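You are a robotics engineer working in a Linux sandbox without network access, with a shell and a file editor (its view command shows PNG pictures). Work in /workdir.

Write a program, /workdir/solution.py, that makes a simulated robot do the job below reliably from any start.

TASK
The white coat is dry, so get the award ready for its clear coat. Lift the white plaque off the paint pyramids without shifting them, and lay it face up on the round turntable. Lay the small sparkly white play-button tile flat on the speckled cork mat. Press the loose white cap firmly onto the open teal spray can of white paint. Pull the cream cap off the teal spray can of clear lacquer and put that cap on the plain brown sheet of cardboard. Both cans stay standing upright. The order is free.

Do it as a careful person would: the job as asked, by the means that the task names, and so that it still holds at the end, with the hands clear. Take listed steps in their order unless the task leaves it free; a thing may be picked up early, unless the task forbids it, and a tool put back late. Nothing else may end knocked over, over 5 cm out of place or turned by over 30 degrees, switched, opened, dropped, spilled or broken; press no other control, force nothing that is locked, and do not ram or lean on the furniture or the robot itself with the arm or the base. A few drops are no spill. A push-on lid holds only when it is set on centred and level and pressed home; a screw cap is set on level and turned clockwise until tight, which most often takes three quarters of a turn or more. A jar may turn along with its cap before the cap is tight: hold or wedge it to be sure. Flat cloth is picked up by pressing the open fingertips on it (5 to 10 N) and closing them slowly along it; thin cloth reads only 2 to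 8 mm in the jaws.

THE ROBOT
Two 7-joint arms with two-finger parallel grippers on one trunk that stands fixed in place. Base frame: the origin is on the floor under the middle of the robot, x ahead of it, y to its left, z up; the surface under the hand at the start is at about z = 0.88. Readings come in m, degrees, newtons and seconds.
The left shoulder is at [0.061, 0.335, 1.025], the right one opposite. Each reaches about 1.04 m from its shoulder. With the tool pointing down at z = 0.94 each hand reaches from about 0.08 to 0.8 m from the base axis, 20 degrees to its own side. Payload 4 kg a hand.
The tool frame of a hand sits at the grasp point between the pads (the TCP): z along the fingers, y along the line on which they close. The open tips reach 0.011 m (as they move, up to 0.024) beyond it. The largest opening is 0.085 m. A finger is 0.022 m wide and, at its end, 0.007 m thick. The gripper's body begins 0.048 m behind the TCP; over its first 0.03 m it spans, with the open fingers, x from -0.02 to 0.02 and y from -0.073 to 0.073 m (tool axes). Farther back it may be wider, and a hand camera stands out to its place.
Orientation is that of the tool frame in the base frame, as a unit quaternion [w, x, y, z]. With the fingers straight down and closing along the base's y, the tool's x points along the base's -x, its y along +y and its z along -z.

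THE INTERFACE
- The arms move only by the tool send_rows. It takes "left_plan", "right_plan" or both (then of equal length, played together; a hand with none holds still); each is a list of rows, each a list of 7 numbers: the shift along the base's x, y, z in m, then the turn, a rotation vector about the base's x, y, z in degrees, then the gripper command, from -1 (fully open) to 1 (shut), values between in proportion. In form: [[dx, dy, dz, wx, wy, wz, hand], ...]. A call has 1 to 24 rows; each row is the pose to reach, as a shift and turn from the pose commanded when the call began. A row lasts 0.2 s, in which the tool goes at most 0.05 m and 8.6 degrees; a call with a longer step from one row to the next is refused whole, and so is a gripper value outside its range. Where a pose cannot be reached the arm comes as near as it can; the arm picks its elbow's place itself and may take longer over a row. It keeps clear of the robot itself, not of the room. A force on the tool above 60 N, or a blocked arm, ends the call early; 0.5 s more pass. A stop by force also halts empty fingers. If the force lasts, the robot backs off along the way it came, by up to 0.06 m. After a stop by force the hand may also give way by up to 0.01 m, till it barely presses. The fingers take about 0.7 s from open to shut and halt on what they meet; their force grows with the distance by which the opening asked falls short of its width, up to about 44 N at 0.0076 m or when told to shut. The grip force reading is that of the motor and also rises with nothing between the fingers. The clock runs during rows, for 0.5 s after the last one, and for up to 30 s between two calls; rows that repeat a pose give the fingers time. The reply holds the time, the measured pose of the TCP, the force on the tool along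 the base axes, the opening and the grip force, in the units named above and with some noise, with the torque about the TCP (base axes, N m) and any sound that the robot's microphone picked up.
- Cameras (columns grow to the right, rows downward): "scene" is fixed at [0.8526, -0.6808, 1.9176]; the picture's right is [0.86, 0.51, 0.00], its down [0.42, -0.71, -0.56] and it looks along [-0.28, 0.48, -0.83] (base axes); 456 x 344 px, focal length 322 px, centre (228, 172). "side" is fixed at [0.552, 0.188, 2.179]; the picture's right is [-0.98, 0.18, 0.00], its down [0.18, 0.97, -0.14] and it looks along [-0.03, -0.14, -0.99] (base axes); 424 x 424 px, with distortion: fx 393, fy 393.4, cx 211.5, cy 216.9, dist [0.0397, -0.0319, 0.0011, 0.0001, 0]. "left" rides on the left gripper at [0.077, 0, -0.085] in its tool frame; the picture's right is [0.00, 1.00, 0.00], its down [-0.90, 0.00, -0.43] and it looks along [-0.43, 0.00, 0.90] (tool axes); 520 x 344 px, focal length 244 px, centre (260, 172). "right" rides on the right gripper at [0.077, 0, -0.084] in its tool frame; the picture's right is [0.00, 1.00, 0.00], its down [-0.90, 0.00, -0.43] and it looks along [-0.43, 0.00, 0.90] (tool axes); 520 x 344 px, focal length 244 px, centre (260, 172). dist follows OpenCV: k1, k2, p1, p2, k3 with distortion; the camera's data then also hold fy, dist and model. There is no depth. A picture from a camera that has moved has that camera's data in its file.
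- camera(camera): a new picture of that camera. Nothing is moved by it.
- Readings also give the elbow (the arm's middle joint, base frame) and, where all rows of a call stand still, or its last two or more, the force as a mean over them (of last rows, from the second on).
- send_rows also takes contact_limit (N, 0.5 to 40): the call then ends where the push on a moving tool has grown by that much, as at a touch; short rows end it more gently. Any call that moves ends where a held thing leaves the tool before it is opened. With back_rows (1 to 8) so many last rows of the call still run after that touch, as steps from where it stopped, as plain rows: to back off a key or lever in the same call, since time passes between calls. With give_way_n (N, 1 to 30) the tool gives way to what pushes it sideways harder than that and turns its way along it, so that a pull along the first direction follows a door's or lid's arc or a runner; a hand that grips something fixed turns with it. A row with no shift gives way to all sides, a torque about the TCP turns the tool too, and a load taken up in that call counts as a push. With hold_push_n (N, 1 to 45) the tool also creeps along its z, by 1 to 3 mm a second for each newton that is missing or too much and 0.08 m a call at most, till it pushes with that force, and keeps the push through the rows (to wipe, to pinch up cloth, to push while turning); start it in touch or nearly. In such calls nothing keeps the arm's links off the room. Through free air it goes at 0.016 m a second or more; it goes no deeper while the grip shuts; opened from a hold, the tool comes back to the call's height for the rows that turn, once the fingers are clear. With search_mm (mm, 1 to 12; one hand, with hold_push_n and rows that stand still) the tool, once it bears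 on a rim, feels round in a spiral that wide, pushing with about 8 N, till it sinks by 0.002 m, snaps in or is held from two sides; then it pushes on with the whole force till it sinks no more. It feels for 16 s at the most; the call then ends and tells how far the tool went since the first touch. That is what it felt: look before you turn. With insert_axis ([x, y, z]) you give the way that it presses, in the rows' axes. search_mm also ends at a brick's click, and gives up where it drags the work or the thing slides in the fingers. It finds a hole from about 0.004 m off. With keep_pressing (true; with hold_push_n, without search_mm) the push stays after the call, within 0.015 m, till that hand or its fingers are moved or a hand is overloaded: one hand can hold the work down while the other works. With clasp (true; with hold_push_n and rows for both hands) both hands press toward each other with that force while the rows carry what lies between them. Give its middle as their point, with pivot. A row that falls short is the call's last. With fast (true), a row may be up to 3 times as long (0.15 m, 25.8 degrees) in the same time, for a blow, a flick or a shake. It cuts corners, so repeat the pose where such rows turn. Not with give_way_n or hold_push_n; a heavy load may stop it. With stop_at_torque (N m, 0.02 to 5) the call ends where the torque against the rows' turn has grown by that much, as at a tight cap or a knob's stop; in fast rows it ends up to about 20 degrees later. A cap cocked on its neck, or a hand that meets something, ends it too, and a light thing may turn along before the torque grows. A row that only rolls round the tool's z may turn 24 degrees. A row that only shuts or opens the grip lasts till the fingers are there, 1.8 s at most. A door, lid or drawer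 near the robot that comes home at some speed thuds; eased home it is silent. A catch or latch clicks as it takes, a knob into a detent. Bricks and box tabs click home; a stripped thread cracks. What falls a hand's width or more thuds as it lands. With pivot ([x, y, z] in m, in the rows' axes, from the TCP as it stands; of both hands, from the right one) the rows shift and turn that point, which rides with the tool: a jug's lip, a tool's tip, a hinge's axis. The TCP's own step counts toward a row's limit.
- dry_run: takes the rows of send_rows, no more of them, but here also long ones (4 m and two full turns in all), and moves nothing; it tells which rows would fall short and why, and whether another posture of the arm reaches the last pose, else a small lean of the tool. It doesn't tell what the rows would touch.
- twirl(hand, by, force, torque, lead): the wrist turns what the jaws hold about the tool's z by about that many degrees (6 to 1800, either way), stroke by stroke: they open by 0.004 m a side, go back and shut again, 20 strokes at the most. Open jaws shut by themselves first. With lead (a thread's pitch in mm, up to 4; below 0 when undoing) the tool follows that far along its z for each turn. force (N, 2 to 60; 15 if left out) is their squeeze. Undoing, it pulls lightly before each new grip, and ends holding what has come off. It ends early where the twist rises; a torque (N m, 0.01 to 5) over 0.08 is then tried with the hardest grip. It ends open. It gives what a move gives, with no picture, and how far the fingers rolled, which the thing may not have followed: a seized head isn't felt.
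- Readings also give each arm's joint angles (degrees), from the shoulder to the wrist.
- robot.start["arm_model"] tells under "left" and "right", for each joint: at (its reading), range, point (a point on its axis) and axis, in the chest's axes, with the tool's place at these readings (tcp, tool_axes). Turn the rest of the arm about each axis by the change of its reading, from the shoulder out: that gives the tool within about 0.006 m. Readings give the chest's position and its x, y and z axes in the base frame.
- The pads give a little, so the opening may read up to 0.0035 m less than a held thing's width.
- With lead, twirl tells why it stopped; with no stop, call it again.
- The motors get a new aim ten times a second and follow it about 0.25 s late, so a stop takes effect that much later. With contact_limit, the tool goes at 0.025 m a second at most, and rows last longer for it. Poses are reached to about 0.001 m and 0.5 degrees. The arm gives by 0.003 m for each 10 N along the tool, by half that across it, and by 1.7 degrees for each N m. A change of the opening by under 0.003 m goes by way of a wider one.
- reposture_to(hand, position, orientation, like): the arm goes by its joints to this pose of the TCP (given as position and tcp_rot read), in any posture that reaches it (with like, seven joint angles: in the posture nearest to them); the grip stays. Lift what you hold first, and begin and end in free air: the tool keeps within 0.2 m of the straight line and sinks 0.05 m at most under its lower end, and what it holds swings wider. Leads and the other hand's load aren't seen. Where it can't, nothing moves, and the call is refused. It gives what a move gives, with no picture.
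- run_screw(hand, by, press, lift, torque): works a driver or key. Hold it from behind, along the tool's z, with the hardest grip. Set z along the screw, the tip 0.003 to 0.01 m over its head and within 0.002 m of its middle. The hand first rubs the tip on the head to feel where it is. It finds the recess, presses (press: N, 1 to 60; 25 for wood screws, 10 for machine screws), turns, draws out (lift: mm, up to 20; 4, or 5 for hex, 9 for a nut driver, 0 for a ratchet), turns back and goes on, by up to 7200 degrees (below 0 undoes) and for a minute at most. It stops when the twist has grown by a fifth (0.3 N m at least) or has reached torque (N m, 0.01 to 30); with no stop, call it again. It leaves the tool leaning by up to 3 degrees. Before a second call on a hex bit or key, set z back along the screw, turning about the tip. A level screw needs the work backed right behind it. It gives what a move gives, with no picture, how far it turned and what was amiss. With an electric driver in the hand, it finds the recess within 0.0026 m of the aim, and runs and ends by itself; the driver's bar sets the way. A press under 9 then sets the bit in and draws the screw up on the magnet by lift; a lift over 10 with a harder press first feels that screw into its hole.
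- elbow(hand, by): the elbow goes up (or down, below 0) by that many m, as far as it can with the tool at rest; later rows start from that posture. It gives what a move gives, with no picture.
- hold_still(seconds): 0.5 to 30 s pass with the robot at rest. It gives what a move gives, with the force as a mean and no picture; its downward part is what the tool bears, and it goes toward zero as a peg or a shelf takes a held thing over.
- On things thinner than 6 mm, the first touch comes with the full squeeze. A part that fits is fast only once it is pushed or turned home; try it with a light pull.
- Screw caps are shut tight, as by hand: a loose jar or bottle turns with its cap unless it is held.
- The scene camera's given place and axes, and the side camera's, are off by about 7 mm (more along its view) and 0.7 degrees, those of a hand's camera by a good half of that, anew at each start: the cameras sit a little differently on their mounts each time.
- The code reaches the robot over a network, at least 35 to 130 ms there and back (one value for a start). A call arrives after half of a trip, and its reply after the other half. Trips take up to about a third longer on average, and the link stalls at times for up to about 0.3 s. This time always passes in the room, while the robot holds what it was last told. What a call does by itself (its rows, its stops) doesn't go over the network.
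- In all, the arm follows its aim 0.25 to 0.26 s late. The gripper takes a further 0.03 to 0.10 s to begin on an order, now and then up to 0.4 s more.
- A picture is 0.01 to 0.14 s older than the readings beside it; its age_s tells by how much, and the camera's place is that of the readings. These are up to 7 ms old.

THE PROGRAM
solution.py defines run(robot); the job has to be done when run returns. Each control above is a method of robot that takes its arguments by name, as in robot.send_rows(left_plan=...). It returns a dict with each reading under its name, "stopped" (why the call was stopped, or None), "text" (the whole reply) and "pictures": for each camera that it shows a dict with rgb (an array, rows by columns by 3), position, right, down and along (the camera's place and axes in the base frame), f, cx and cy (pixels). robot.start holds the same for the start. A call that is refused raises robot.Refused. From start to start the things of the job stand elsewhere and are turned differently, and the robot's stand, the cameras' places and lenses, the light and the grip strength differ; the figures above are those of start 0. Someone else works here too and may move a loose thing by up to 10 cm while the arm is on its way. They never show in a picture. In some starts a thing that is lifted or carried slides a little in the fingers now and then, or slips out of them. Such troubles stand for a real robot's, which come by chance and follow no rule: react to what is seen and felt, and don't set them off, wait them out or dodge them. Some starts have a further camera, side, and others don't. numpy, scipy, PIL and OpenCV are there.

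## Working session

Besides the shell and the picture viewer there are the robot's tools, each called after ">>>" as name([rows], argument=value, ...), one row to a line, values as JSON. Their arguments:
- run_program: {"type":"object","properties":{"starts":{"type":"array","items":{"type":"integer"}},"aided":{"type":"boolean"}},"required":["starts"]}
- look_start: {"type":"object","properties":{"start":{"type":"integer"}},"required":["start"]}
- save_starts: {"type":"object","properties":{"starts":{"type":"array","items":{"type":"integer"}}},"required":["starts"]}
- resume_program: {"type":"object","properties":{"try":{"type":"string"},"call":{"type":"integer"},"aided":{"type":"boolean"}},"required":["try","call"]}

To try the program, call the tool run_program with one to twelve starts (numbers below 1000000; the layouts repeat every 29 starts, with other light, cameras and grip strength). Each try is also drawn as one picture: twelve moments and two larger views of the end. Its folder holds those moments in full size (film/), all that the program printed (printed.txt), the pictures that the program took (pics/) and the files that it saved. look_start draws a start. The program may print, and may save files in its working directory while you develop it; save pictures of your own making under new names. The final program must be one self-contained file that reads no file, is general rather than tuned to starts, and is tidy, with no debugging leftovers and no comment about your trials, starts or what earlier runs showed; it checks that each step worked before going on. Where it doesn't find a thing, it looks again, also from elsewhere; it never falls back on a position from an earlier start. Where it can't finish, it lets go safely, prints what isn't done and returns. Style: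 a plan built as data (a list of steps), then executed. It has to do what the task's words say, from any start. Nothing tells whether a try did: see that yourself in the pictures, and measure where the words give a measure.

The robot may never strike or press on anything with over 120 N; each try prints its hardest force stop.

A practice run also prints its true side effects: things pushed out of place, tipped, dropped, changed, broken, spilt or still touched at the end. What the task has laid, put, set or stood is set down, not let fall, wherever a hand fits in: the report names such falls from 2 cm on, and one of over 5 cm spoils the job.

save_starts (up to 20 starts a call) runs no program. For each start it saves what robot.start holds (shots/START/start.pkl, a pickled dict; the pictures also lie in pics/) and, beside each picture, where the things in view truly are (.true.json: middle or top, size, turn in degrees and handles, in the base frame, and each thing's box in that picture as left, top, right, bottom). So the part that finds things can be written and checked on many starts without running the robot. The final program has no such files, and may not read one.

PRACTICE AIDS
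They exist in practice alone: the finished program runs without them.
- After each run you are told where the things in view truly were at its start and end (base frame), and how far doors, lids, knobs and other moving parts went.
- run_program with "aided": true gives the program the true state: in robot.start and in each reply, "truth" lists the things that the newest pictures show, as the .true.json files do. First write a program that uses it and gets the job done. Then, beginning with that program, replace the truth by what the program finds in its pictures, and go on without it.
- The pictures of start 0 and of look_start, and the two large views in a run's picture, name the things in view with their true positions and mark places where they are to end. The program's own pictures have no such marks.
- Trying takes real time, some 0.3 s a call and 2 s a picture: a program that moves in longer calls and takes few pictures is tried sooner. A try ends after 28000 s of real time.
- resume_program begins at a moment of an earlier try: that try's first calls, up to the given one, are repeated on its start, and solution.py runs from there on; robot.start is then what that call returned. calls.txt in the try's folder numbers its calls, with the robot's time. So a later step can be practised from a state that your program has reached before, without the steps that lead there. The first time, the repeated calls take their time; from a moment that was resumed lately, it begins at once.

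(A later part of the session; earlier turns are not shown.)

```bash
cd /workdir/dev; ls; wc -l p*.py; cat p0_head.py p1_arm.py
```

```text
all.txt
bak1
bak2
bak3
bak4
bak5
brief.sh
build.sh
cal.pkl
cal_007_start0.pkl
cal_007_start12.pkl
cal_007_start7.pkl
cal_007_start9.pkl
cal_008_start14.pkl
cal_008_start15.pkl
cal_008_start17.pkl
cal_008_start23.pkl
cal_008_start26.pkl
cal_008_start28.pkl
cal_008_start3.pkl
cal_008_start36.pkl
cal_008_start41.pkl
cal_008_start8.pkl
cal_009_start0.pkl
cal_009_start15.pkl
cal_009_start17.pkl
cal_009_start26.pkl
cal_009_start3.pkl
cal_009_start41.pkl
cal_009_start8.pkl
cal_009_start9.pkl
cal_010_start0.pkl
cal_010_start1.pkl
cal_010_start10.pkl
cal_010_start11.pkl
cal_010_start12.pkl
cal_010_start13.pkl
cal_010_start2.pkl
cal_010_start3.pkl
cal_010_start4.pkl
cal_010_start5.pkl
cal_010_start6.pkl
cal_010_start7.pkl
cal_012_start1.pkl
cal_012_start11.pkl
cal_012_start13.pkl
cal_012_start22.pkl
cal_012_start24.pkl
cal_012_start25.pkl
common.py
e1.py
e10.py
e11.py
e2.py
e3.py
e4.py
e5.py
e6.py
e7.py
e8.py
e9.py
ed.py
fingers.pkl
harness.py
lib0.py
logs.py
m.png
m1.py
m2.png
m2.py
m3.py
m4.py
m5.py
m6.py
m7.py
m8.py
m9.py
m_scene_0.png
m_scene_12.png
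m_scene_24.png
mk_tests.py
mont.py
o.txt
o1.txt
o2.txt
old_p1_arm.py
old_p2_things.py
old_p4_job.py
p0_head.py
p1_arm.py
p2_things.py
p3_eyes.py
p3_truth.py
p3b_eyes.py
p4_job.py
p8_body.py
p8_tests.py
p9_log.py
s3.py
scores.py
show.py
t1.py
t10.py
t11.py
t12.py
t13.py
t14.py
t15.py
t2.py
t3.py
t4.py
t5.py
t6.py
t7.py
t8.py
t9.py
v1.py
x1.py
x2.py
x3.py
   61 p0_head.py
  303 p1_arm.py
  208 p2_things.py
  320 p3_eyes.py
   32 p3_truth.py
  163 p3b_eyes.py
  774 p4_job.py
   47 p8_body.py
   50 p8_tests.py
   77 p9_log.py
 2035 total
"""Get the award ready for its clear coat.

The hand cameras find the things by their known shapes.  PLAN, at the end of
the file, lists the steps; each is carried out, checked and, if need be, tried
again.  Lengths are in metres, angles in degrees and forces in newtons.
"""
from collections import Counter
from contextlib import suppress
from copy import copy
from dataclasses import dataclass, field, replace
from functools import cached_property, partial
from itertools import product

import cv2
import numpy as np
from scipy.ndimage import maximum_filter, minimum_filter1d
from scipy.spatial import ConvexHull
from scipy.spatial.transform import Rotation

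TABLE = 0.88
UP = np.array([0.0, 0.0, 1.0])
OPEN = 0.085
SIDEWAYS = 55.0
WORK_AREA = (0.15, -0.9), (0.95, 0.8)


class Trouble(Exception):
    """A step has gone wrong; the text tells how.  `weight` is how many tries it uses up."""
    weight = 1.0


class Slip(Trouble):
    """A held thing has slid or fallen, which is no reason to give up soon."""
    weight = 0.3


def turn(vector):
    """The rotation matrix of a rotation vector in degrees."""
    return Rotation.from_rotvec(vector, degrees=True).as_matrix()


def turn_vector(matrix):
    return Rotation.from_matrix(matrix).as_rotvec(degrees=True)


def wrap(angle, period=360.0):
    return (angle + period / 2) % period - period / 2


def bearing(vector):
    return float(np.degrees(np.arctan2(vector[1], vector[0])))


def level(angle):
    """The level unit vector with that bearing."""
    return np.array([np.cos(np.radians(angle)), np.sin(np.radians(angle)), 0.0])


def length(vector):
    return float(np.linalg.norm(vector))


# ------------------------------------------------------------------ the arms

@dataclass(frozen=True)
class Pose:
    """A tool pose whose fingers close along a level line.

    The hand camera lies on the side of `heading`, and the fingers lean from
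    straight down toward that side by `tilt`.
    """
    at: np.ndarray
    heading: float
    tilt: float

    @cached_property
    def rot(self):
        return turn(UP * self.heading) @ turn([0, -self.tilt, 0]) @ np.diag([1.0, -1.0, -1.0])

    def shifted(self, by):
        return replace(self, at=self.at + by)

    def raised(self, by):
        return self.shifted(UP * by)

    def at_height(self, z):
        return self.raised(z - self.at[2])

    def backed(self, by):
        return self.shifted(-by * self.rot[:, 2])

    def toward(self, other, share):
        return Pose(self.at + share * (other.at - self.at),
                    self.heading + share * (other.heading - self.heading),
                    self.tilt + share * (other.tilt - self.tilt))


def steps_along(poses, shift, angle):
    """The poses after the first, filled in so that no step is longer than asked."""
    steps = []
    for a, b in zip(poses, poses[1:]):
        turned = np.hypot(b.heading - a.heading, b.tilt - a.tilt)
        count = int(np.ceil(max(length(b.at - a.at) / shift, turned / angle) - 1e-6))
        steps += [a.toward(b, k / count) for k in range(1, count + 1)]
    return steps or [poses[-1]]


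def tip_reach(opening):
    """How far the fingertips, which swing on links, stand out beyond the TCP."""
    link = 0.0572
    return 0.0243 - link + np.sqrt(link ** 2 - (opening / 2 - 0.005) ** 2)


@dataclass
class Load:
    """A held thing, with its foot and axes in the tool frame and the opening that holds it."""
    thing: "Thing"
    foot: np.ndarray
    rot: np.ndarray
    width: float
    first_foot: np.ndarray

    @property
    def loose(self):
        return length(self.foot - self.first_foot) > 0.016

    def carried_to(self, at, rot):
        return replace(self.thing, foot=at + rot @ self.foot, rot=rot @ self.rot)

    def resting_on(self, point, heading, lean=0.0):
        """The tool pose that rests it on a point, leaning by `lean` from upright."""
        upright = np.degrees(np.arctan2(self.rot[0, 2], -self.rot[2, 2]))
        pose = Pose(np.zeros(3), heading, float(wrap(upright + lean)))
        thing = self.carried_to(pose.at, pose.rot)
        return pose.shifted(point - (*thing.middle[:2], thing.bottom))


class Link:
    """The robot, with its newest readings."""

    def __init__(self, robot):
        self.robot = robot
        self.readings = robot.start

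    def call(self, control, **arguments):
        try:
            reply = getattr(self.robot, control)(**arguments)
        except self.robot.Refused as refusal:
            raise Trouble(f"{control} was refused: {refusal}") from refusal
        if "left_position" in reply:
            self.readings = reply
        return reply


class Arm:
    UPPER, FORE, HAND = 0.4208, 0.3143, 0.3095

    def __init__(self, link, name):
        self.link, self.name = link, name
        self.side = 1 if name == "left" else -1
        self.shoulder = np.array([0.061, 0.335 * self.side, 1.025])
        self.asked_opening = OPEN
        self.partner, self.load = None, None
        self.pose = self.measured_pose(near=self.outward(self.position))

    def reading(self, key):
        return np.array(self.link.readings[f"{self.name}_{key}"])

    @property
    def position(self):
        return self.reading("position")

    @property
    def rot(self):
        return Rotation.from_quat(np.roll(self.reading("tcp_rot"), -1)).as_matrix()

    @property
    def opening(self):
        return float(self.reading("opening"))

    @property
    def wound_up(self):
        """Whether the shoulder has wandered far round, or the wrist has flipped over."""
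        joints = self.reading("joint angles")
        return abs(joints[0]) > 100 or (joints[5] < 0 and self.pose.tilt < SIDEWAYS)

    @property
    def sag(self):
        """How far the elbow lies below its highest place."""
        return float(self.wrist_and_elbow(self.pose)[1][2] - self.reading("elbow")[2])

    def measured_pose(self, near):
        rot = self.rot
        heading = near + wrap(bearing(rot[:, 1]) + 90 - near)
        tilt = np.degrees(np.arctan2(rot[:, 2] @ level(heading), -rot[2, 2]))
        return Pose(self.position, heading, float(tilt))

    def outward(self, point):
        """The bearing of a point from the shoulder."""
        return bearing(point - self.shoulder)

    def nearest_heading(self, heading, point):
        """That heading, less the whole turns that the wrist would not make at a point."""
        return self.outward(point) + wrap(heading - self.outward(point))

    def headings(self, point, spread=120, step=15):
        return [self.outward(point) + off for off in range(-spread, spread + 1, step)]

    def hold(self, thing):
        """Note that the fingers hold the thing, where it is now."""
        foot = self.rot.T @ (thing.foot - self.position)
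        first_foot = self.load.first_foot if self.holds(thing) else foot
        self.load = Load(thing, foot, self.rot.T @ thing.rot, self.opening, first_foot)

    def holds(self, thing):
        return self.load is not None and self.load.thing is thing

    def follow_load(self):
        if self.load:
            self.load.thing.place_like(self.load.carried_to(self.position, self.rot))

    def lost_load(self):
        return self.load is not None and abs(self.opening - self.load.width) > 0.008

    # What the arm can reach, and the room that it takes.

    def wrist_and_elbow(self, pose):
        wrist = pose.at - self.HAND * pose.rot[:, 2]
        span = length(wrist - self.shoulder)
        along = (wrist - self.shoulder) / span
        above = UP - along[2] * along
        base = (self.UPPER ** 2 - self.FORE ** 2 + span ** 2) / (2 * span)
        rise = np.sqrt(max(self.UPPER ** 2 - base ** 2, 0.0))
        return wrist, self.shoulder + base * along + rise * above / max(length(above), 1e-6)

    def slack(self, pose):
        """How far inside its reach the arm is at a pose; below 0 outside."""
        wrist, elbow = self.wrist_and_elbow(pose)
        offset = wrist - self.shoulder
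        bend = np.degrees(np.arccos(np.clip((wrist - elbow) @ pose.rot[:, 2] / self.FORE, -1, 1)))
        return min(0.726 - length(offset), length(offset) - 0.265,
                   length(offset[:2]) - 0.08, offset[0] + 0.02, (116 - bend) / 200)

    def drawn_in(self, pose):
        """The pose, moved toward the shoulder as far as is needed to reach it."""
        inward = -level(self.outward(pose.at))
        for distance in np.arange(0, 0.3, 0.01):
            if self.slack(pose.shifted(distance * inward)) > 0.005:
                return pose.shifted(distance * inward)
        return pose

    def balls(self, pose, opening=OPEN):
        """Balls (x, y, z, radius) that cover the hand and the forearm."""
        hand = [(0, 0, -depth, 0.047) for depth in (0.115, 0.15, 0.19, 0.23, 0.27, 0.31)]
        hand.append((0.077, 0, -0.09, 0.03))
        for side in (-1, 1):
            finger = side * (opening / 2 + 0.005)
            hand += [(0, finger, tip_reach(opening) - 0.011, 0.011), (0, finger, -0.015, 0.013),
                     (0, finger, -0.035, 0.018), (0, side * 0.052, -0.062, 0.023),
                     (0, side * 0.018, -0.07, 0.023), (0.055, side * 0.025, -0.16, 0.025)]
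        hand = np.array(hand)
        hand[:, :3] = pose.at + hand[:, :3] @ pose.rot.T
        wrist, elbow = self.wrist_and_elbow(pose)
        forearm = [(*(wrist + share * (elbow - wrist)), 0.053) for share in np.linspace(0.2, 1, 5)]
        return np.vstack([hand, forearm])

    def balls_now(self):
        """Balls that cover the whole arm as it stands."""
        wrist, elbow = self.wrist_and_elbow(self.pose)[0], self.reading("elbow")
        links = [(*(end + share * (elbow - end)), 0.055)
                 for end in (wrist, self.shoulder) for share in np.linspace(0.15, 1, 6)]
        return np.vstack([self.balls(self.pose, self.opening), links])

    def hulls(self):
        """Sets of points whose convex hulls cover the gripper as it stands."""
        tip, pad = tip_reach(self.opening), self.opening / 2
        cuts = [(0.011, pad, pad + 0.007, tip), (0.011, pad, pad + 0.0135, tip - 0.024),
                (0.013, pad, pad + 0.017, tip - 0.034),
                (0.017, pad - 0.003, pad + 0.031, tip - 0.045),
                (0.02, 0.006 + pad / 4, 0.066 + pad / 4, -0.06)]
        hulls = [list(product((-0.023, 0.023), (-0.03, 0.03), (-0.0535, -0.07)))]
        for side in (-1, 1):
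            faces = [list(product((-x, x), (side * y, side * y_out), (z,)))
                     for x, y, y_out, z in cuts]
            hulls += [near + far for near, far in zip(faces, faces[1:])]
        return [self.position + np.array(hull) @ self.rot.T for hull in hulls]

    # Motion.

    def rows(self, poses):
        start, hand = self.pose, 1 - 2 * self.asked_opening / OPEN
        return [[*map(float, pose.at - start.at), *map(float, turn_vector(pose.rot @ start.rot.T)),
                 float(hand)] for pose in poses]

    def can_follow(self, poses):
        steps = steps_along([self.pose, *poses], 0.2, 30)
        reply = self.link.call("dry_run", **{f"{self.name}_plan": self.rows(steps[:24])})
        return f"{self.name} hand would fall short" not in reply

    def send(self, steps, **options):
        reply = self.link.call("send_rows", **{f"{self.name}_plan": self.rows(steps)}, **options)
        self.pose = steps[-1]
        if reply["stopped"]:
            self.pose = self.measured_pose(near=self.pose.heading)
        self.follow_load()
        if self.lost_load():
            raise Slip(f"the {self.load.thing.name} has slipped from the fingers")
        if "blocked" in str(reply["stopped"]):
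            raise Trouble(f"the {self.name} arm is blocked")
        return reply

    def go(self, *poses, step=0.048, angle=8.0):
        """Move through free air."""
        steps = steps_along([self.pose, *poses], step, angle)
        for first in range(0, len(steps), 20):
            reply = self.send(steps[first:first + 20])
            if reply["stopped"]:
                raise Trouble(f"the {self.name} hand was stopped: {reply['stopped']}")
            if length(self.position - self.pose.at) > 0.012:
                self.pose = self.measured_pose(near=self.pose.heading)
                raise Trouble(f"the {self.name} hand did not get where it was sent")

    def raise_elbow(self):
        """Bring the elbow back up if it has swung aside and down."""
        for _ in range(3):
            sag = self.sag
            if sag > 0.012:
                self.link.call("elbow", hand=self.name, by=min(sag + 0.02, 0.3))
            if self.sag > sag - 0.01:
                break

    def reposture(self, pose):
        """Go by the joints to a pose, and take an easy posture there."""
        joints = [-45, 0, 0, 82, 0, 86, 0]
        self.link.call("reposture_to", hand=self.name, position=pose.at.tolist(), like=joints,
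                       orientation=np.roll(Rotation.from_matrix(pose.rot).as_quat(), 1).tolist())
        self.pose = self.measured_pose(near=pose.heading)

    def trim(self, goal):
        """Go to a near pose, and take out what the reading shows to be left over."""
        self.go(goal, step=0.015)
        if length(self.position - goal.at) > 0.0012:
            self.pose = replace(self.pose, at=self.position)
            self.go(goal)

    def feel(self, goal, force, step=0.004):
        """Creep toward a pose till the push grows by `force`; gives (touched, sounds)."""
        steps, sounds = steps_along([self.pose, goal], step, 1.0), ""
        for first in range(0, len(steps), 24):
            reply = self.send(steps[first:first + 24], contact_limit=force)
            sounds += str(reply.get("heard", ""))
            if reply["stopped"]:
                return True, sounds
        return False, sounds

    def set_opening(self, opening):
        self.asked_opening = opening
        self.send([self.pose] * 2)

    def push(self):
        """The upward force on the tool at rest."""
        self.link.call("hold_still", seconds=0.6)
        return float(self.reading("force")[2])
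```

```bash
cd /workdir/dev; cat p4_job.py | head -420
```

```text
# ------------------------------------------------------------- finding a way

class Mover:
    """Takes the hands about without touching anything."""
    CRUISE = TABLE + 0.255

    def __init__(self, arms, things):
        self.arms, self.things = arms, things
        self.fixtures = []

    def obstacles(self):
        return [thing for thing in self.things.values() if thing.found] + self.fixtures

    def clearance(self, arm, pose, apart_from=(), opening=OPEN):
        """The least gap between the arm at a pose, with its load, and all else."""
        balls = arm.balls(pose, opening)
        if arm.load:
            rim = arm.load.carried_to(pose.at, pose.rot).rim_points()
            balls = np.vstack([balls, np.pad(rim, ((0, 0), (0, 1)))])
            apart_from = (*apart_from, arm.load.thing)
        gaps = [np.min(thing.distance(balls[:, :3]) - balls[:, 3]) for thing in self.obstacles()
                if thing not in apart_from and thing.top > TABLE + 0.012]
        others = arm.partner.balls_now()
        apart = np.linalg.norm(balls[:, None, :3] - others[None, :, :3], axis=2)
        return float(min([*gaps, np.min(apart - balls[:, None, 3] - others[None, :, 3]) + 0.01]))

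    def strain(self, arm, poses, apart_from=(), opening=OPEN):
        """A cost for working at these poses: low in easy reach and with room around."""
        slack = min(arm.slack(pose) for pose in poses)
        if slack < 0:
            return np.inf
        gap = min(self.clearance(arm, pose, apart_from, opening) for pose in poses)
        if gap < 0.004:
            return np.inf
        askew = max(abs(pose.heading - arm.outward(pose.at)) for pose in poses)
        return 25 * max(0.04 - slack, 0) + 60 * max(0.035 - gap, 0) + (askew / 110) ** 2

    def routes(self, arm, goal):
        """Ways to a pose, best first: low ones with a load, else over all that stands."""
        start = arm.pose
        if length((goal.at - start.at)[:2]) < 0.04 and abs(goal.heading - start.heading) < 15:
            yield [goal]
        across = np.cross(UP, level(bearing(goal.at - start.at)))
        low, high = sorted((start.at[2], goal.at[2]))
        heights = [max(high, self.CRUISE) + more for more in (0, 0.04, 0.08)]
        if arm.load:
            lower = {round(z + more, 2) for z, more in product((low, high), (0.005, 0.025, 0.055))}
            heights = sorted(z for z in lower if z < heights[0]) + heights
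        outs = [start, start.backed(0.1)]
        if start.tilt < -10 and not arm.load:
            outs.insert(0, replace(start.raised(0.05), tilt=0.0))
        for z, bend, out in product(heights, (0, 0.06, -0.06, 0.12, -0.12, 0.18, -0.18), outs):
            middle = out.toward(goal, 0.5).shifted(bend * across).at_height(z)
            for stretch in (0.1, 0.18) if z < high else (0.0,):
                leave, arrive = (self.leg(end, middle, stretch) for end in (out, goal))
                yield [out, *map(arm.drawn_in, [*leave, middle, *arrive[::-1]]), goal]

    @staticmethod
    def leg(end, middle, stretch):
        """From a route's end to the height of its middle: up at once, or down after a stretch."""
        if end.at[2] <= middle.at[2]:
            return [end.at_height(middle.at[2])]
        share = min(stretch / max(length((middle.at - end.at)[:2]), 1e-6), 1.0)
        return [end.toward(middle, share).at_height(z) for z in (end.at[2], middle.at[2])]

    def route(self, arm, goal, then=()):
        """A clear way to a pose from which the arm can go on through `then`, or None."""
        opening, slack = arm.opening, min(arm.slack(arm.pose), 0.0) - 0.006
        ends = [(pose.at, self.clearance(arm, pose, opening=opening)) for pose in (arm.pose, goal)]

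        def clear(pose):
            needed = min([0.03] + [gap - 0.003 + 0.1 * length(pose.at - at) for at, gap in ends])
            return arm.slack(pose) > slack and self.clearance(arm, pose, opening=opening) > needed

        asked = 0
        for way in self.routes(arm, goal):
            if all(map(clear, way)) and all(map(clear, steps_along([arm.pose, *way], 0.025, 10))):
                if arm.can_follow([*way, *then]):
                    return way
                asked += 1
                if asked == 3:
                    break
        return None

    def travel(self, arm, options, may_unwind=True):
        """Go to the first pose of the cheapest option (cost, poses, tag) that has a way."""
        options = sorted((option for option in options if np.isfinite(option[0])),
                         key=lambda option: option[0])
        for _, poses, tag in options[:4] + options[4:60:4]:
            way = self.route(arm, poses[0], poses[1:])
            if way:
                arm.go(*way, step=0.03 if arm.load else 0.048, angle=6.0 if arm.load else 8.0)
                arm.raise_elbow()
                return tag
        if options and may_unwind and not arm.load:
            self.unwind(arm)
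            return self.travel(arm, options, may_unwind=False)
        raise Trouble(f"the {arm.name} hand finds no way to where it is needed")

    def lower_sideways(self, arm, pose):
        """Bring a hand down in short steps; gives whether its elbow could be kept clear."""
        for step in steps_along([arm.pose, pose], 0.025, 4.0):
            arm.go(step)
            arm.raise_elbow()
            room = min(thing.distance(arm.reading("elbow")) for thing in self.obstacles())
            if arm.sag > 0.025 and room < 0.14:
                return False
        return True

    @staticmethod
    def rest(arm):
        return Pose(np.array([0.3, 0.6 * arm.side, TABLE + 0.33]), 45.0 * arm.side, 15.0)

    def unwind(self, arm):
        """Raise an empty hand above everything, and give its arm an easy posture."""
        with suppress(Trouble):
            high = arm.drawn_in(replace(arm.pose.at_height(TABLE + 0.35), tilt=25.0))
            arm.go(arm.pose.raised(0.04), high, step=0.02)
        if arm.position[2] > TABLE + 0.3:
            arm.reposture(self.rest(arm))

    def park(self, arm, may_unwind=True):
        """Take the hand up to its own side, clear of the work."""
        if length(arm.pose.at - self.rest(arm).at) > 0.01:
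            self.travel(arm, [(0, [self.rest(arm)], None)], may_unwind)
        if arm.wound_up and not arm.load:
            with suppress(Trouble):
                arm.reposture(self.rest(arm))

    def make_room(self, arm):
        """Park the other hand.  If this one bars its way, this one goes first."""
        try:
            self.park(arm.partner, may_unwind=False)
        except Trouble:
            if not arm.load:
                self.park(arm)
            self.park(arm.partner)

    def overlook(self, arm, point, distance, tilt=25.0, aside=0.0):
        """Go to where the hand camera has a good view of a point."""
        options = []
        for off, lean in product((0, 25, -25, 50, -50), (0, 15, -15, 30)):
            pose = Pose(point, arm.outward(point) + aside + off, tilt + lean).backed(distance)
            pose = pose.shifted(-0.06 * pose.rot[:, 0]) if arm.load else pose
            cost = self.strain(arm, [pose]) + abs(off) / 30 + abs(lean) / 20
            options.append((cost, [pose], None))
        self.travel(arm, options)


# ----------------------------------------------------------- handling things

@dataclass
class Grasp:
    """A way to take a thing: `place` gives the tool pose for the thing as it lies."""
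    place: callable
    width: float
    cost: float
    opening: float = OPEN


class Handler:
    """Finds things, takes them, carries them and sets them down."""
    HOVER = 0.10
    SURVEYS = (((0.42, 0.25, 0.32, -95, 8), (0.42, 0.2, 0.37, -10, 22),
                (0.52, 0.24, 0.37, -5, 42), (0.47, 0.46, 0.37, 30, 25)),
               ((0.36, 0.42, 0.36, -30, 20), (0.5, 0.22, 0.35, -35, 35),
                (0.55, 0.4, 0.36, 10, 35), (0.36, 0.55, 0.36, 55, 20)))

    def __init__(self, robot):
        self.link = Link(robot)
        self.arms = {name: Arm(self.link, name) for name in ("left", "right")}
        for arm, partner in zip(self.arms.values(), reversed(self.arms.values())):
            arm.partner = partner
        self.things = the_things()
        self.eyes = Eyes(self.link, self.arms, self.things)
        self.mover = Mover(self.arms, self.things)
        self.pyramids = None

    # Looking.

    def tour(self, stations, arms):
        """Views of the whole table from stations (x, y, height, heading, tilt) of the left hand."""
        views = []
        for (x, y, z, heading, tilt), arm in product(stations, arms):
            pose = Pose(np.array([x, y * arm.side, TABLE + z]), heading * arm.side, tilt)
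            if arm.load:
                continue
            if arm.pose.at[2] > TABLE + 0.28:
                arm.go(pose)
            else:
                self.mover.travel(arm, [(0, [pose], None)])
            views.append(self.eyes.view(arm))
        return views

    def survey(self):
        wanted = [thing for thing in self.things.values() if thing.name != "cream cap"]
        views = [self.eyes.view(arm, self.link.robot.start["pictures"][arm.name])
                 for arm in self.arms.values()]
        for stations in self.SURVEYS:
            views += self.tour(stations, self.arms.values())
            self.eyes.survey(views, wanted)
            if all(thing.found for thing in wanted):
                break
        self.mover.fixtures = red_bag(views)
        self.note_pyramids()

    def note_pyramids(self):
        plaque = self.things["plaque"]
        if self.pyramids is None and plaque.found:
            self.pyramids = Thing("pyramids", (0.08, 0.065), 0.02, PYRAMID_HEIGHT,
                                  foot=plaque.foot - UP * PYRAMID_HEIGHT, rot=plaque.rot)
            self.mover.fixtures.append(self.pyramids)

    def look(self, arm, thing):
        """Look at a thing from where the hand is; gives how far it lies from where it was."""
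        before = thing.point(*thing.half)
        if self.eyes.look(arm, thing):
            return length(thing.point(*thing.half) - before)
        thing.found = False
        self.find(arm, thing)
        return np.inf

    def find(self, arm, thing):
        """Search for a thing whose place isn't known: near where it was, then everywhere."""
        if thing.found:
            return
        spot, views = thing.middle * (1, 1, 0) + UP * TABLE, []
        for tilt, aside in ((15, -40), (40, 0), (15, 40)):
            with suppress(Trouble):
                self.mover.overlook(arm, spot, 0.3, tilt, aside)
                views.append(self.eyes.view(arm))
        if views and self.eyes.search(thing, Chart.around(spot, 0.25, views)):
            return
        for stations in self.SURVEYS:
            views += self.tour(stations, self.arms.values())
            if self.eyes.search(thing, Chart(views, *WORK_AREA)):
                return
        raise Trouble(f"the {thing.name} is not to be found")

    # Taking.

    def choose(self, arm, thing, grasps, apart_from, failed):
        """Go to where the best of the grasps begins, shunning poses that have failed."""
        options = []
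        for grasp in grasps:
            pose = grasp.place()
            poses = [pose.backed(self.HOVER), pose]
            if pose.tilt > SIDEWAYS:
                poses.insert(0, arm.drawn_in(replace(poses[0].at_height(Mover.CRUISE), tilt=50.0)))
            cost = grasp.cost + self.mover.strain(arm, poses, (thing, *apart_from), grasp.opening)
            cost += sum(2 for other in failed
                        if length(other.at - pose.at) < 0.01
                        and abs(other.heading - pose.heading) < 20)
            options.append((cost, poses, grasp))
        grasp = self.mover.travel(arm, options)
        arm.asked_opening = grasp.opening
        return grasp

    def close_in(self, arm, thing, grasp):
        """Bring the hand before a thing, looking at each stage; gives whether all went well."""
        if grasp.place().tilt > SIDEWAYS and not (
                self.look(arm, thing) < 0.02
                and self.mover.lower_sideways(arm, grasp.place().backed(self.HOVER))):
            return False
        if self.look(arm, thing) > 0.02:
            return False
        arm.go(grasp.place().backed(0.06))
        return self.look(arm, thing) < 0.008

    def approach(self, arm, thing, grasps, apart_from=(), failed=()):
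        """Bring the hand before a thing for one of `grasps()`, and give that one."""
        self.find(arm, thing)
        failed = list(failed)
        for _ in range(5):
            if arm.wound_up:
                self.mover.park(arm)
            grasp = self.choose(arm, thing, grasps(), apart_from, failed)
            failed.append(grasp.place())
            if self.close_in(arm, thing, grasp):
                return grasp
        raise Trouble(f"the {arm.name} hand does not get close to the {thing.name}")

    def take(self, arm, thing, grasps, apart_from=()):
        failed = []
        for _ in range(3):
            grasp = self.approach(arm, thing, grasps, apart_from, failed)
            pose = grasp.place()
            arm.go(pose.backed(0.045))
            touched, _ = arm.feel(pose, 5.0, step=0.005)
            if not touched or length(arm.position - pose.at) < 0.005:
                arm.trim(arm.pose.raised(0.0005) if touched else pose)
                arm.set_opening(min(grasp.width + 0.004, arm.opening))
                arm.set_opening(0.0)
                if abs(arm.opening - grasp.width) < 0.005:
                    arm.hold(thing)
                    return
                arm.set_opening(grasp.opening)
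            failed.append(pose)
            arm.go(pose.backed(0.05), step=0.02)
            self.withdraw(arm, self.HOVER - 0.05)
        raise Trouble(f"the {arm.name} hand gets no hold of the {thing.name}")

    def lift(self, arm, by):
        arm.go(arm.pose.raised(by), step=0.008)
        self.eyes.look_in_hand(arm)

    # Setting down.

    def carry(self, arm, spots, above, headings, leans=(0.0,), apart_from=()):
        """Carry the load to `above` over one of the spots (cost, point); gives point and lean."""
        options = []
        for (cost, point), heading, lean in product(spots, headings, leans):
            pose = arm.load.resting_on(point, heading, lean)
            poses = [pose.raised(above), pose, pose.backed(0.07)]
            regrasp = [replace(pose, tilt=10 + lean / 2)] if lean else []
            if -46 < pose.tilt < (72 if pose.at[2] < TABLE + 0.06 else 100):
                cost += self.mover.strain(arm, poses[:2] + regrasp, apart_from) + abs(lean) / 30
                cost += 0 if arm.slack(poses[2]) > 0 else np.inf
                options.append((cost + abs(heading - arm.pose.heading) / 70, poses, (point, lean)))
        chosen = self.mover.travel(arm, options)
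        self.eyes.look_in_hand(arm)
        return chosen

    def set_down(self, arm, point, lean=0.0):
        """Lower the load till it rests at about that point, and let go."""
        pose = arm.load.resting_on(point, arm.pose.heading, lean)
        arm.go(pose.at_height(max(arm.pose.at[2], pose.at[2] + 0.008)), step=0.02, angle=4.0)
        arm.go(pose.at_height(min(arm.pose.at[2], pose.at[2] + 0.012)), step=0.02)
        touched, _ = arm.feel(pose.raised(-0.015), 5.0, step=0.002)
        thing = arm.load.thing
        if not touched:
            raise Trouble(f"the {thing.name} finds nothing to rest on")
        self.let_go(arm)
        thing.rot = turn(UP * thing.yaw) if lean == 0 else thing.rot
        thing.foot = thing.foot + UP * (point[2] - thing.bottom)

    def let_go(self, arm):
        """Open the fingers, and draw the hand back from what it held."""
        width, arm.load = arm.load.width, None
        arm.set_opening(min(width + 0.022, OPEN))
        arm.go(arm.pose.backed(0.04), step=0.015)
        arm.asked_opening = OPEN
        self.withdraw(arm, self.HOVER - 0.04)

    @staticmethod
    def withdraw(arm, by):
        """Draw an empty hand back, or up if its fingers point toward the robot."""
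        pose = arm.pose.backed(by)
        if arm.pose.tilt <= -10:
            pose = replace(arm.pose.raised(by), tilt=-10.0)
        arm.go(arm.drawn_in(pose), step=0.03)

    def is_free(self, thing, point):
        """Whether the bare table has room for a thing there."""
        room = length(thing.half) + thing.radius + 0.015
        return point[0] > self.eyes.table_edge + room + 0.03 and all(
            other is thing or other.distance(point + UP * 0.001) > room
            for other in self.mover.obstacles())

    def put_aside(self, arm, leans=(0.0,)):
        """Set the load down on a free spot of the table, as nearly upright as it can be."""
        thing = arm.load.thing
        below = thing.middle * (1, 1, 0) + UP * TABLE
        points = [below + radius * level(angle) for radius in (0.0, 0.07, 0.14, 0.21)
                  for angle in range(0, 360, 45 if radius else 360)]
        spots = [(5 * length(point - below), point) for point in points
                 if self.is_free(thing, point)]
        point, lean = self.carry(arm, spots, 0.03, arm.headings(below, 120, 30), leans)
        self.set_down(arm, point, lean)
        self.look(arm, thing)

    def empty_hand(self, arm):
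        """Free a hand without letting anything fall."""
        if arm.lost_load():
            thing, arm.load = arm.load.thing, None
            thing.found, thing.fallen = False, True
            with suppress(Trouble):
                self.withdraw(arm, 0.06)
            arm.set_opening(OPEN)
        elif arm.load and arm.load.thing.bottom < TABLE + 0.003:
            self.let_go(arm)
        elif arm.load:
            try:
                self.put_aside(arm)
            except Trouble:
                if arm.load and not arm.lost_load():
                    arm.feel(arm.pose.raised(TABLE - arm.load.thing.bottom - 0.01), 5.0)
                    arm.load.thing.found, arm.load.thing.fallen = False, True
                    self.let_go(arm)
                self.empty_hand(arm)


# ------------------------------------------------------------------- the job

@dataclass(frozen=True)
class Step:
    """One part of the job: `do` carries it out, and `holds` tells whether it is done."""
    text: str
    do: callable
    holds: callable
    hand: str
    thing: str
    target: str


class Job(Handler):
    TRIES = 6
    HOLDING_REACH, OVER_NOZZLE = 1.005, 0.06

    # Grasps.

    @staticmethod
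    def plaque_grasps(arm, plaque):
        """One finger goes into the window, the other outside the bar beside it."""
        width = plaque.half[1] - WINDOW_HALF[1]
        bars = [(0.0, plaque.half[0] - width / 2, 0.0, 90)]
        bars += [(1.5, WINDOW_MIDDLE, side * (plaque.half[1] - width / 2), 0) for side in (-1, 1)]
```

```bash
cd /workdir/dev; cat p4_job.py | tail -n +421
```

```text
        def place(x, y, facing, tilt):
            depth = tip_reach(width) * np.cos(np.radians(tilt)) + 0.011 * np.sin(np.radians(tilt))
            at = plaque.point(x, y, depth + 0.002)
            pose = Pose(at, arm.nearest_heading(plaque.yaw + facing, at), tilt)
            return pose.shifted(-0.012 * np.sin(np.radians(tilt)) * level(pose.heading))

        return [Grasp(partial(place, x, y, facing + flip, tilt), width, cost + tilt / 30,
                      opening=width + 0.024)
                for (cost, x, y, facing), flip, tilt in product(bars, (0, 180), (0, 8, 16, 24))]

    def tile_grasps(self, arm, tile):
        """Across the tile, with the fingertips just off whatever it lies on."""
        width = 2 * tile.half[1]

        def place(x, flip, tilt):
            depth = tip_reach(width) * np.cos(np.radians(tilt)) + 0.011 * np.sin(np.radians(tilt))
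            at = tile.point(x, 0, depth + 0.0008)
            return Pose(at, arm.nearest_heading(tile.yaw + flip, at), tilt)

        def blocked(x):
            tips = np.array([tile.point(x + along, side * 0.045, 0.002)
                             for along, side in product((-0.011, 0.011), (-1, 1))])
            return any(other.distance(tips).min() < 0.001 for other in self.eyes.others(tile))

        return [Grasp(partial(place, x, flip, tilt), width, 40 * abs(x) + tilt / 8 + 3 * blocked(x))
                for x, flip, tilt in product((0, -0.025, 0.025), (0, 180), (0, 10))]

    @staticmethod
    def round_grasps(arm, thing, height, tilts):
        """Across a standing cap or can, from any side; `tilts` holds pairs of cost and tilt."""
        def place(heading, tilt):
            return Pose(thing.middle + UP * (height - thing.height / 2), heading, tilt)

        return [Grasp(partial(place, heading, tilt), 2 * thing.radius, cost)
                for (cost, tilt), heading in product(tilts, arm.headings(thing.foot))]

    def can_grasps(self, arm, can):
        return self.round_grasps(arm, can, 0.088, [(0.0, 78.0), (0.3, 72.0), (0.3, 84.0)])

    def righting_grasps(self, arm, cap):
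        """Grasps of a cap that leans or lies, from which the hand can turn it further up."""
        def cost(tilt, by):
            in_range = -44 < tilt + by < 70
            return max(abs(tilt - 10), abs(tilt + by - 10)) / 50 + (0 if in_range else 4)

        def place(flip, tilt, along):
            at = cap.middle + along * cap.rot[:, 2]
            return Pose(at, arm.nearest_heading(bearing(cap.rot[:, 2]) + flip, at), tilt)

        tilts = (-40.0, -28.0, -14.0, 0.0, 14.0, 28.0, 40.0, 50.0, 60.0)
        if cap.lean > 170:
            costed = [(min(cost(tilt, 90), cost(tilt, -90)), tilt) for tilt in tilts]
            return self.round_grasps(arm, cap, 0.028, costed)
        return [Grasp(partial(place, flip, tilt, along), 2 * cap.radius,
                      cost(tilt, way * min(cap.lean, 90)) + 40 * abs(along))
                for flip, way in ((0, 1), (180, -1))
                for tilt, along in product(tilts, (0, 0.015, -0.015))]

    # Parts of steps.

    def stand_up(self, arm, cap):
        """Turn a fallen cap, a quarter turn at a time, till it stands."""
        for _ in range(4):
            if cap.lean < 10:
                return
            self.take(arm, cap, lambda: self.righting_grasps(arm, cap))
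            self.lift(arm, 0.03)
            self.put_aside(arm, (0.0, 90.0, -90.0))
        raise Trouble(f"the {cap.name} cannot be stood up")

    def is_open_on_top(self, arm, cap):
        """Feel for the lid of a standing cap with the shut fingers."""
        tilts = [(tilt / 20, tilt) for tilt in (0.0, 12.0, 24.0)]
        grasp = self.approach(arm, cap,
                              lambda: self.round_grasps(arm, cap, cap.height + 0.014, tilts))
        arm.set_opening(0.0)
        arm.go(grasp.place().raised(0.022), step=0.02)
        touched, _ = arm.feel(grasp.place(), 3.0, step=0.002)
        arm.go(grasp.place().raised(0.06), step=0.02)
        arm.set_opening(OPEN)
        return not touched

    def lay(self, arm, target, spread, above, headings):
        """Set the load down within `spread` of the target's middle, and see that it lies there."""
        thing = arm.load.thing
        for _ in range(4):
            offsets = product({-spread, 0, spread}, repeat=2)
            spots = [(20 * np.hypot(x, y), target.point(x, y, target.height)) for x, y in offsets]
            point, _ = self.carry(arm, spots, above, headings, apart_from=(target, self.pyramids))
            before = target.foot
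            self.look(arm, target)
            if length(target.foot - before) < 0.015 and length((thing.middle - point)[:2]) < 0.03:
                self.set_down(arm, point + target.foot - before)
                thing.fallen = False
                self.look(arm, thing)
                return
        raise Trouble(f"the {thing.name} cannot be brought to the {target.name}")

    def shift_can(self, arm, can, spots):
        """Carry a can, just clear of the table and turned as it was, to one of `spots()`."""
        def grasps():
            point = min(spots(), key=lambda spot: spot[0], default=(0, can.foot))[1]
            for grasp in self.can_grasps(arm, can):
                there = grasp.place().shifted(point - can.foot)
                poses = [there, there.backed(self.HOVER)]
                yield replace(grasp, cost=grasp.cost + self.mover.strain(arm, poses, (can,)))

        self.take(arm, can, grasps)
        if can.home is None:
            can.home = can.foot
        choice = spots()
        self.lift(arm, 0.008)
        self.set_down(arm, *self.carry(arm, choice, 0.008, [arm.pose.heading]))
        self.look(arm, can)

    def is_fast(self, arm):
        """Whether the can comes along when its cap is lifted a little."""
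        pose = arm.pose
        arm.go(pose.raised(0.005), step=0.002)
        fast = arm.push() < -2.0
        arm.go(pose.raised(0.001), step=0.002)
        return fast

    def capping_grasps(self, arm, cap, can):
        """Grasps of a cap with which the arm also reaches over the can."""
        grip = 0.036
        at = can.point(z=CAN_RIM + self.OVER_NOZZLE + grip)
        over = [Pose(at, arm.outward(can.foot), float(tilt)) for tilt in range(8, 57, 8)]
        tilts = [(pose.tilt / 40 + 25 * max(0.06 - arm.slack(pose), 0), pose.tilt)
                 for pose in over if arm.slack(pose) > 0]
        return self.round_grasps(arm, cap, grip, tilts)

    def turn_lid_up(self, arm, cap):
        """See to it that a cap which fell stands with its opening down."""
        for _ in range(3):
            self.stand_up(arm, cap)
            if not self.is_open_on_top(arm, cap):
                cap.fallen = False
                return
            cap.place_like(cap.moved(np.array([0, 0, 0, 0, 180, 0])))
        raise Trouble(f"the {cap.name} stays upside down")

    def bring_beside(self, arm, can):
        """Hold the cap just short of the can's top, where the camera shows them both."""
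        for _ in range(4):
            options = []
            for heading in arm.headings(can.foot, 90):
                seat = arm.load.resting_on(can.point(z=CAN_RIM), heading)
                over = seat.raised(self.OVER_NOZZLE)
                short = 0.05 + 0.0014 * max(seat.tilt, 0)
                poses = [over.shifted(-short * level(heading)), over, seat]
                cost = self.mover.strain(arm, poses, (can,)) + abs(heading - arm.pose.heading) / 70
                options.append((cost, poses, None))
            self.mover.travel(arm, options)
            self.eyes.look_in_hand(arm)
            if self.look(arm, can) < 0.02:
                return
        raise Trouble(f"the cap cannot be brought to the {can.name}")

    def press_home(self, arm, can):
        """Lower the held cap onto the can and press it; gives whether it holds."""
        def seat():
            return arm.load.resting_on(can.point(z=CAN_RIM), arm.pose.heading)

        arm.go(seat().raised(self.OVER_NOZZLE), step=0.015)
        for height in (0.03, 0.02):
            self.eyes.look_in_hand(arm)
            touched, _ = arm.feel(seat().raised(height), 4.0)
            if touched:
                return False
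        arm.trim(seat().raised(0.02))
        _, sounds = arm.feel(seat().raised(-0.022), 22.0, step=0.002)
        return "snap" in sounds or self.is_fast(arm)

    def leave_cap_on(self, arm, cap, can):
        self.let_go(arm)
        cap.found, cap.fallen = False, False
        can.set_capped(True)
        self.look(arm, can)

    # The steps.

    def press_cap_on(self, arm, cap, can):
        self.find(arm, can)
        if not arm.load:
            self.find(arm, cap)
            on_can = can.distance(cap.middle) < 0
            if (cap.fallen or cap.lean > 10) and not on_can:
                self.turn_lid_up(arm, cap)
            self.take(arm, cap, lambda: self.capping_grasps(arm, cap, can),
                      apart_from=(can,) if on_can else ())
            if on_can and self.is_fast(arm):
                self.leave_cap_on(arm, cap, can)
                return
            self.lift(arm, self.OVER_NOZZLE if on_can else 0.03)
        self.bring_beside(arm, can)
        if not self.press_home(arm, can):
            self.lift(arm, self.OVER_NOZZLE)
            self.put_aside(arm)
            raise Trouble(f"the {cap.name} does not snap on")
        self.leave_cap_on(arm, cap, can)

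    def lay_tile(self, arm, tile, mat):
        self.find(arm, mat)
        if not arm.load:
            self.take(arm, tile, lambda: self.tile_grasps(arm, tile))
            self.lift(arm, 0.014)
        self.lay(arm, mat, 0.03, 0.012, [arm.pose.heading, *arm.headings(mat.foot, 90, 30)])

    def lay_plaque(self, arm, plaque, turntable):
        self.find(arm, turntable)
        if not arm.load:
            self.find(arm, plaque)
            self.note_pyramids()
            self.take(arm, plaque, lambda: self.plaque_grasps(arm, plaque),
                      apart_from=(turntable, self.pyramids))
            self.lift(arm, 0.022)
        self.lay(arm, turntable, 0.0, 0.03, [arm.pose.heading + off for off in range(-90, 91, 15)])

    def pull_cap_off(self, arm, cap, can):
        holder = arm.partner

        def within_reach():
            below, outward = holder.shoulder * (1, 1, 0) + UP * TABLE, holder.outward(can.foot)
            points = [below + (self.HOLDING_REACH - less) * level(outward + off)
                      for less, off in product((0.02, 0.06), range(-12, 13, 2))]
            return [(10 * length(point - can.foot), point) for point in points
                    if self.is_free(can, point)]

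        self.find(arm, can)
        if length((can.foot - holder.shoulder)[:2]) > self.HOLDING_REACH:
            self.shift_can(arm, can, within_reach)
        self.mover.park(arm)
        self.take(holder, can, lambda: self.can_grasps(holder, can))
        tilts = [(abs(tilt - 30) / 30, float(tilt)) for tilt in (14, 22, 30, 38, 46)]
        self.take(arm, can, lambda: self.round_grasps(arm, can, CAN_RIM + 0.033, tilts))
        cap.foot, cap.rot, cap.found = can.point(z=CAN_RIM), np.eye(3), True
        can.set_capped(False)
        arm.hold(cap)
        arm.go(arm.pose.raised(0.024), step=0.003)
        arm.go(arm.drawn_in(arm.pose.raised(0.045)), step=0.012)
        self.eyes.look_in_hand(arm)
        self.let_go(holder)

    def lay_cap(self, arm, cap, sheet):
        self.find(arm, sheet)
        if not arm.load:
            self.find(arm, cap)
            can = self.things[CAN_OF[cap.name]]
            if can.distance(cap.middle) < 0:
                cap.found = False
                can.set_capped(True)
                raise Trouble(f"the {cap.name} is still on its can")
            self.stand_up(arm, cap)
            tilts = [(abs(tilt - 16) / 30, float(tilt)) for tilt in range(0, 65, 8)]
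            self.take(arm, cap, lambda: self.round_grasps(arm, cap, 0.033, tilts))
            self.lift(arm, 0.03)
        self.lay(arm, sheet, 0.03, 0.03, arm.headings(sheet.foot))

    def put_back(self, arm, can, _):
        self.shift_can(arm, can, lambda: [(0, can.home)])

    # What is to hold after them.

    def is_capped(self, _, can):
        return can.capped

    def is_uncapped(self, _, can):
        return can.found and not can.capped

    def lies_on(self, thing, target):
        held = any(arm.holds(thing) for arm in self.arms.values())
        return (thing.found and target.found and not (thing.fallen or held) and thing.lean < 5
                and abs(thing.bottom - target.top) < 0.004
                and target.beside(thing.middle) < -min(thing.size, 0.09))

    def is_home(self, can, _):
        return can.found and (can.home is None or length(can.foot - can.home) < 0.02)

    # Working through the plan.

    def is_done(self, step):
        return step.holds(self, self.things[step.thing], self.things[step.target])

    @staticmethod
    def attempt(action, *arguments):
        """Do something that may go wrong; gives how many tries that has used up."""
        try:
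            action(*arguments)
        except Trouble as trouble:
            print(f"Trouble: {trouble}.")
            return trouble.weight
        return 1.0

    def carry_out(self, step, afresh):
        arm, thing = self.arms[step.hand], self.things[step.thing]
        self.empty_hand(arm.partner)
        held_well = arm.holds(thing) and not (arm.load.loose or arm.lost_load())
        if afresh or not held_well or isinstance(thing, Can):
            self.empty_hand(arm)
        self.mover.make_room(arm)
        step.do(self, arm, thing, self.things[step.target])

    def review(self, arm, thing):
        """Look once more at a thing that a step has left."""
        if thing.found:
            self.mover.make_room(arm)
            self.mover.overlook(arm, thing.middle, 0.22)
            self.look(arm, thing)

    def work(self, plan, tries):
        """Do the first step that is open and ready, till there is none."""
        while True:
            open_steps = [step for step in plan if not self.is_done(step)]
            ready = [step for k, step in enumerate(open_steps) if tries[step] < self.TRIES
                     and not any(earlier.thing == step.thing for earlier in open_steps[:k])]
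            if not ready:
                break
            tries[ready[0]] += self.attempt(self.carry_out, ready[0], tries[ready[0]] >= 2)
        for arm in self.arms.values():
            self.attempt(self.empty_hand, arm)

    def execute(self, plan):
        tries = Counter()
        self.attempt(self.survey)
        self.work(plan, tries)
        hands = {name: step.hand for step in plan for name in (step.thing, step.target)}
        for name, hand in hands.items():
            self.attempt(self.review, self.arms[hand], self.things[name])
        self.work(plan, tries)
        for arm in self.arms.values():
            self.attempt(self.mover.park, arm)
        for step in plan:
            print("Done:" if self.is_done(step) else "NOT DONE:", step.text)


PLAN = [
    Step("press the white cap onto the can of white paint",
         Job.press_cap_on, Job.is_capped, "left", "white cap", "white can"),
    Step("lay the tile on the cork mat",
         Job.lay_tile, Job.lies_on, "left", "tile", "mat"),
    Step("lay the plaque on the turntable",
         Job.lay_plaque, Job.lies_on, "right", "plaque", "turntable"),
    Step("pull the cream cap off the can of lacquer",
         Job.pull_cap_off, Job.is_uncapped, "right", "cream cap", "lacquer can"),
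    Step("put the cream cap on the cardboard",
         Job.lay_cap, Job.lies_on, "right", "cream cap", "cardboard"),
    Step("leave the can of lacquer standing in its place",
         Job.put_back, Job.is_home, "right", "lacquer can", "lacquer can"),
]


def run(robot):
    Job(robot).execute(PLAN)
```

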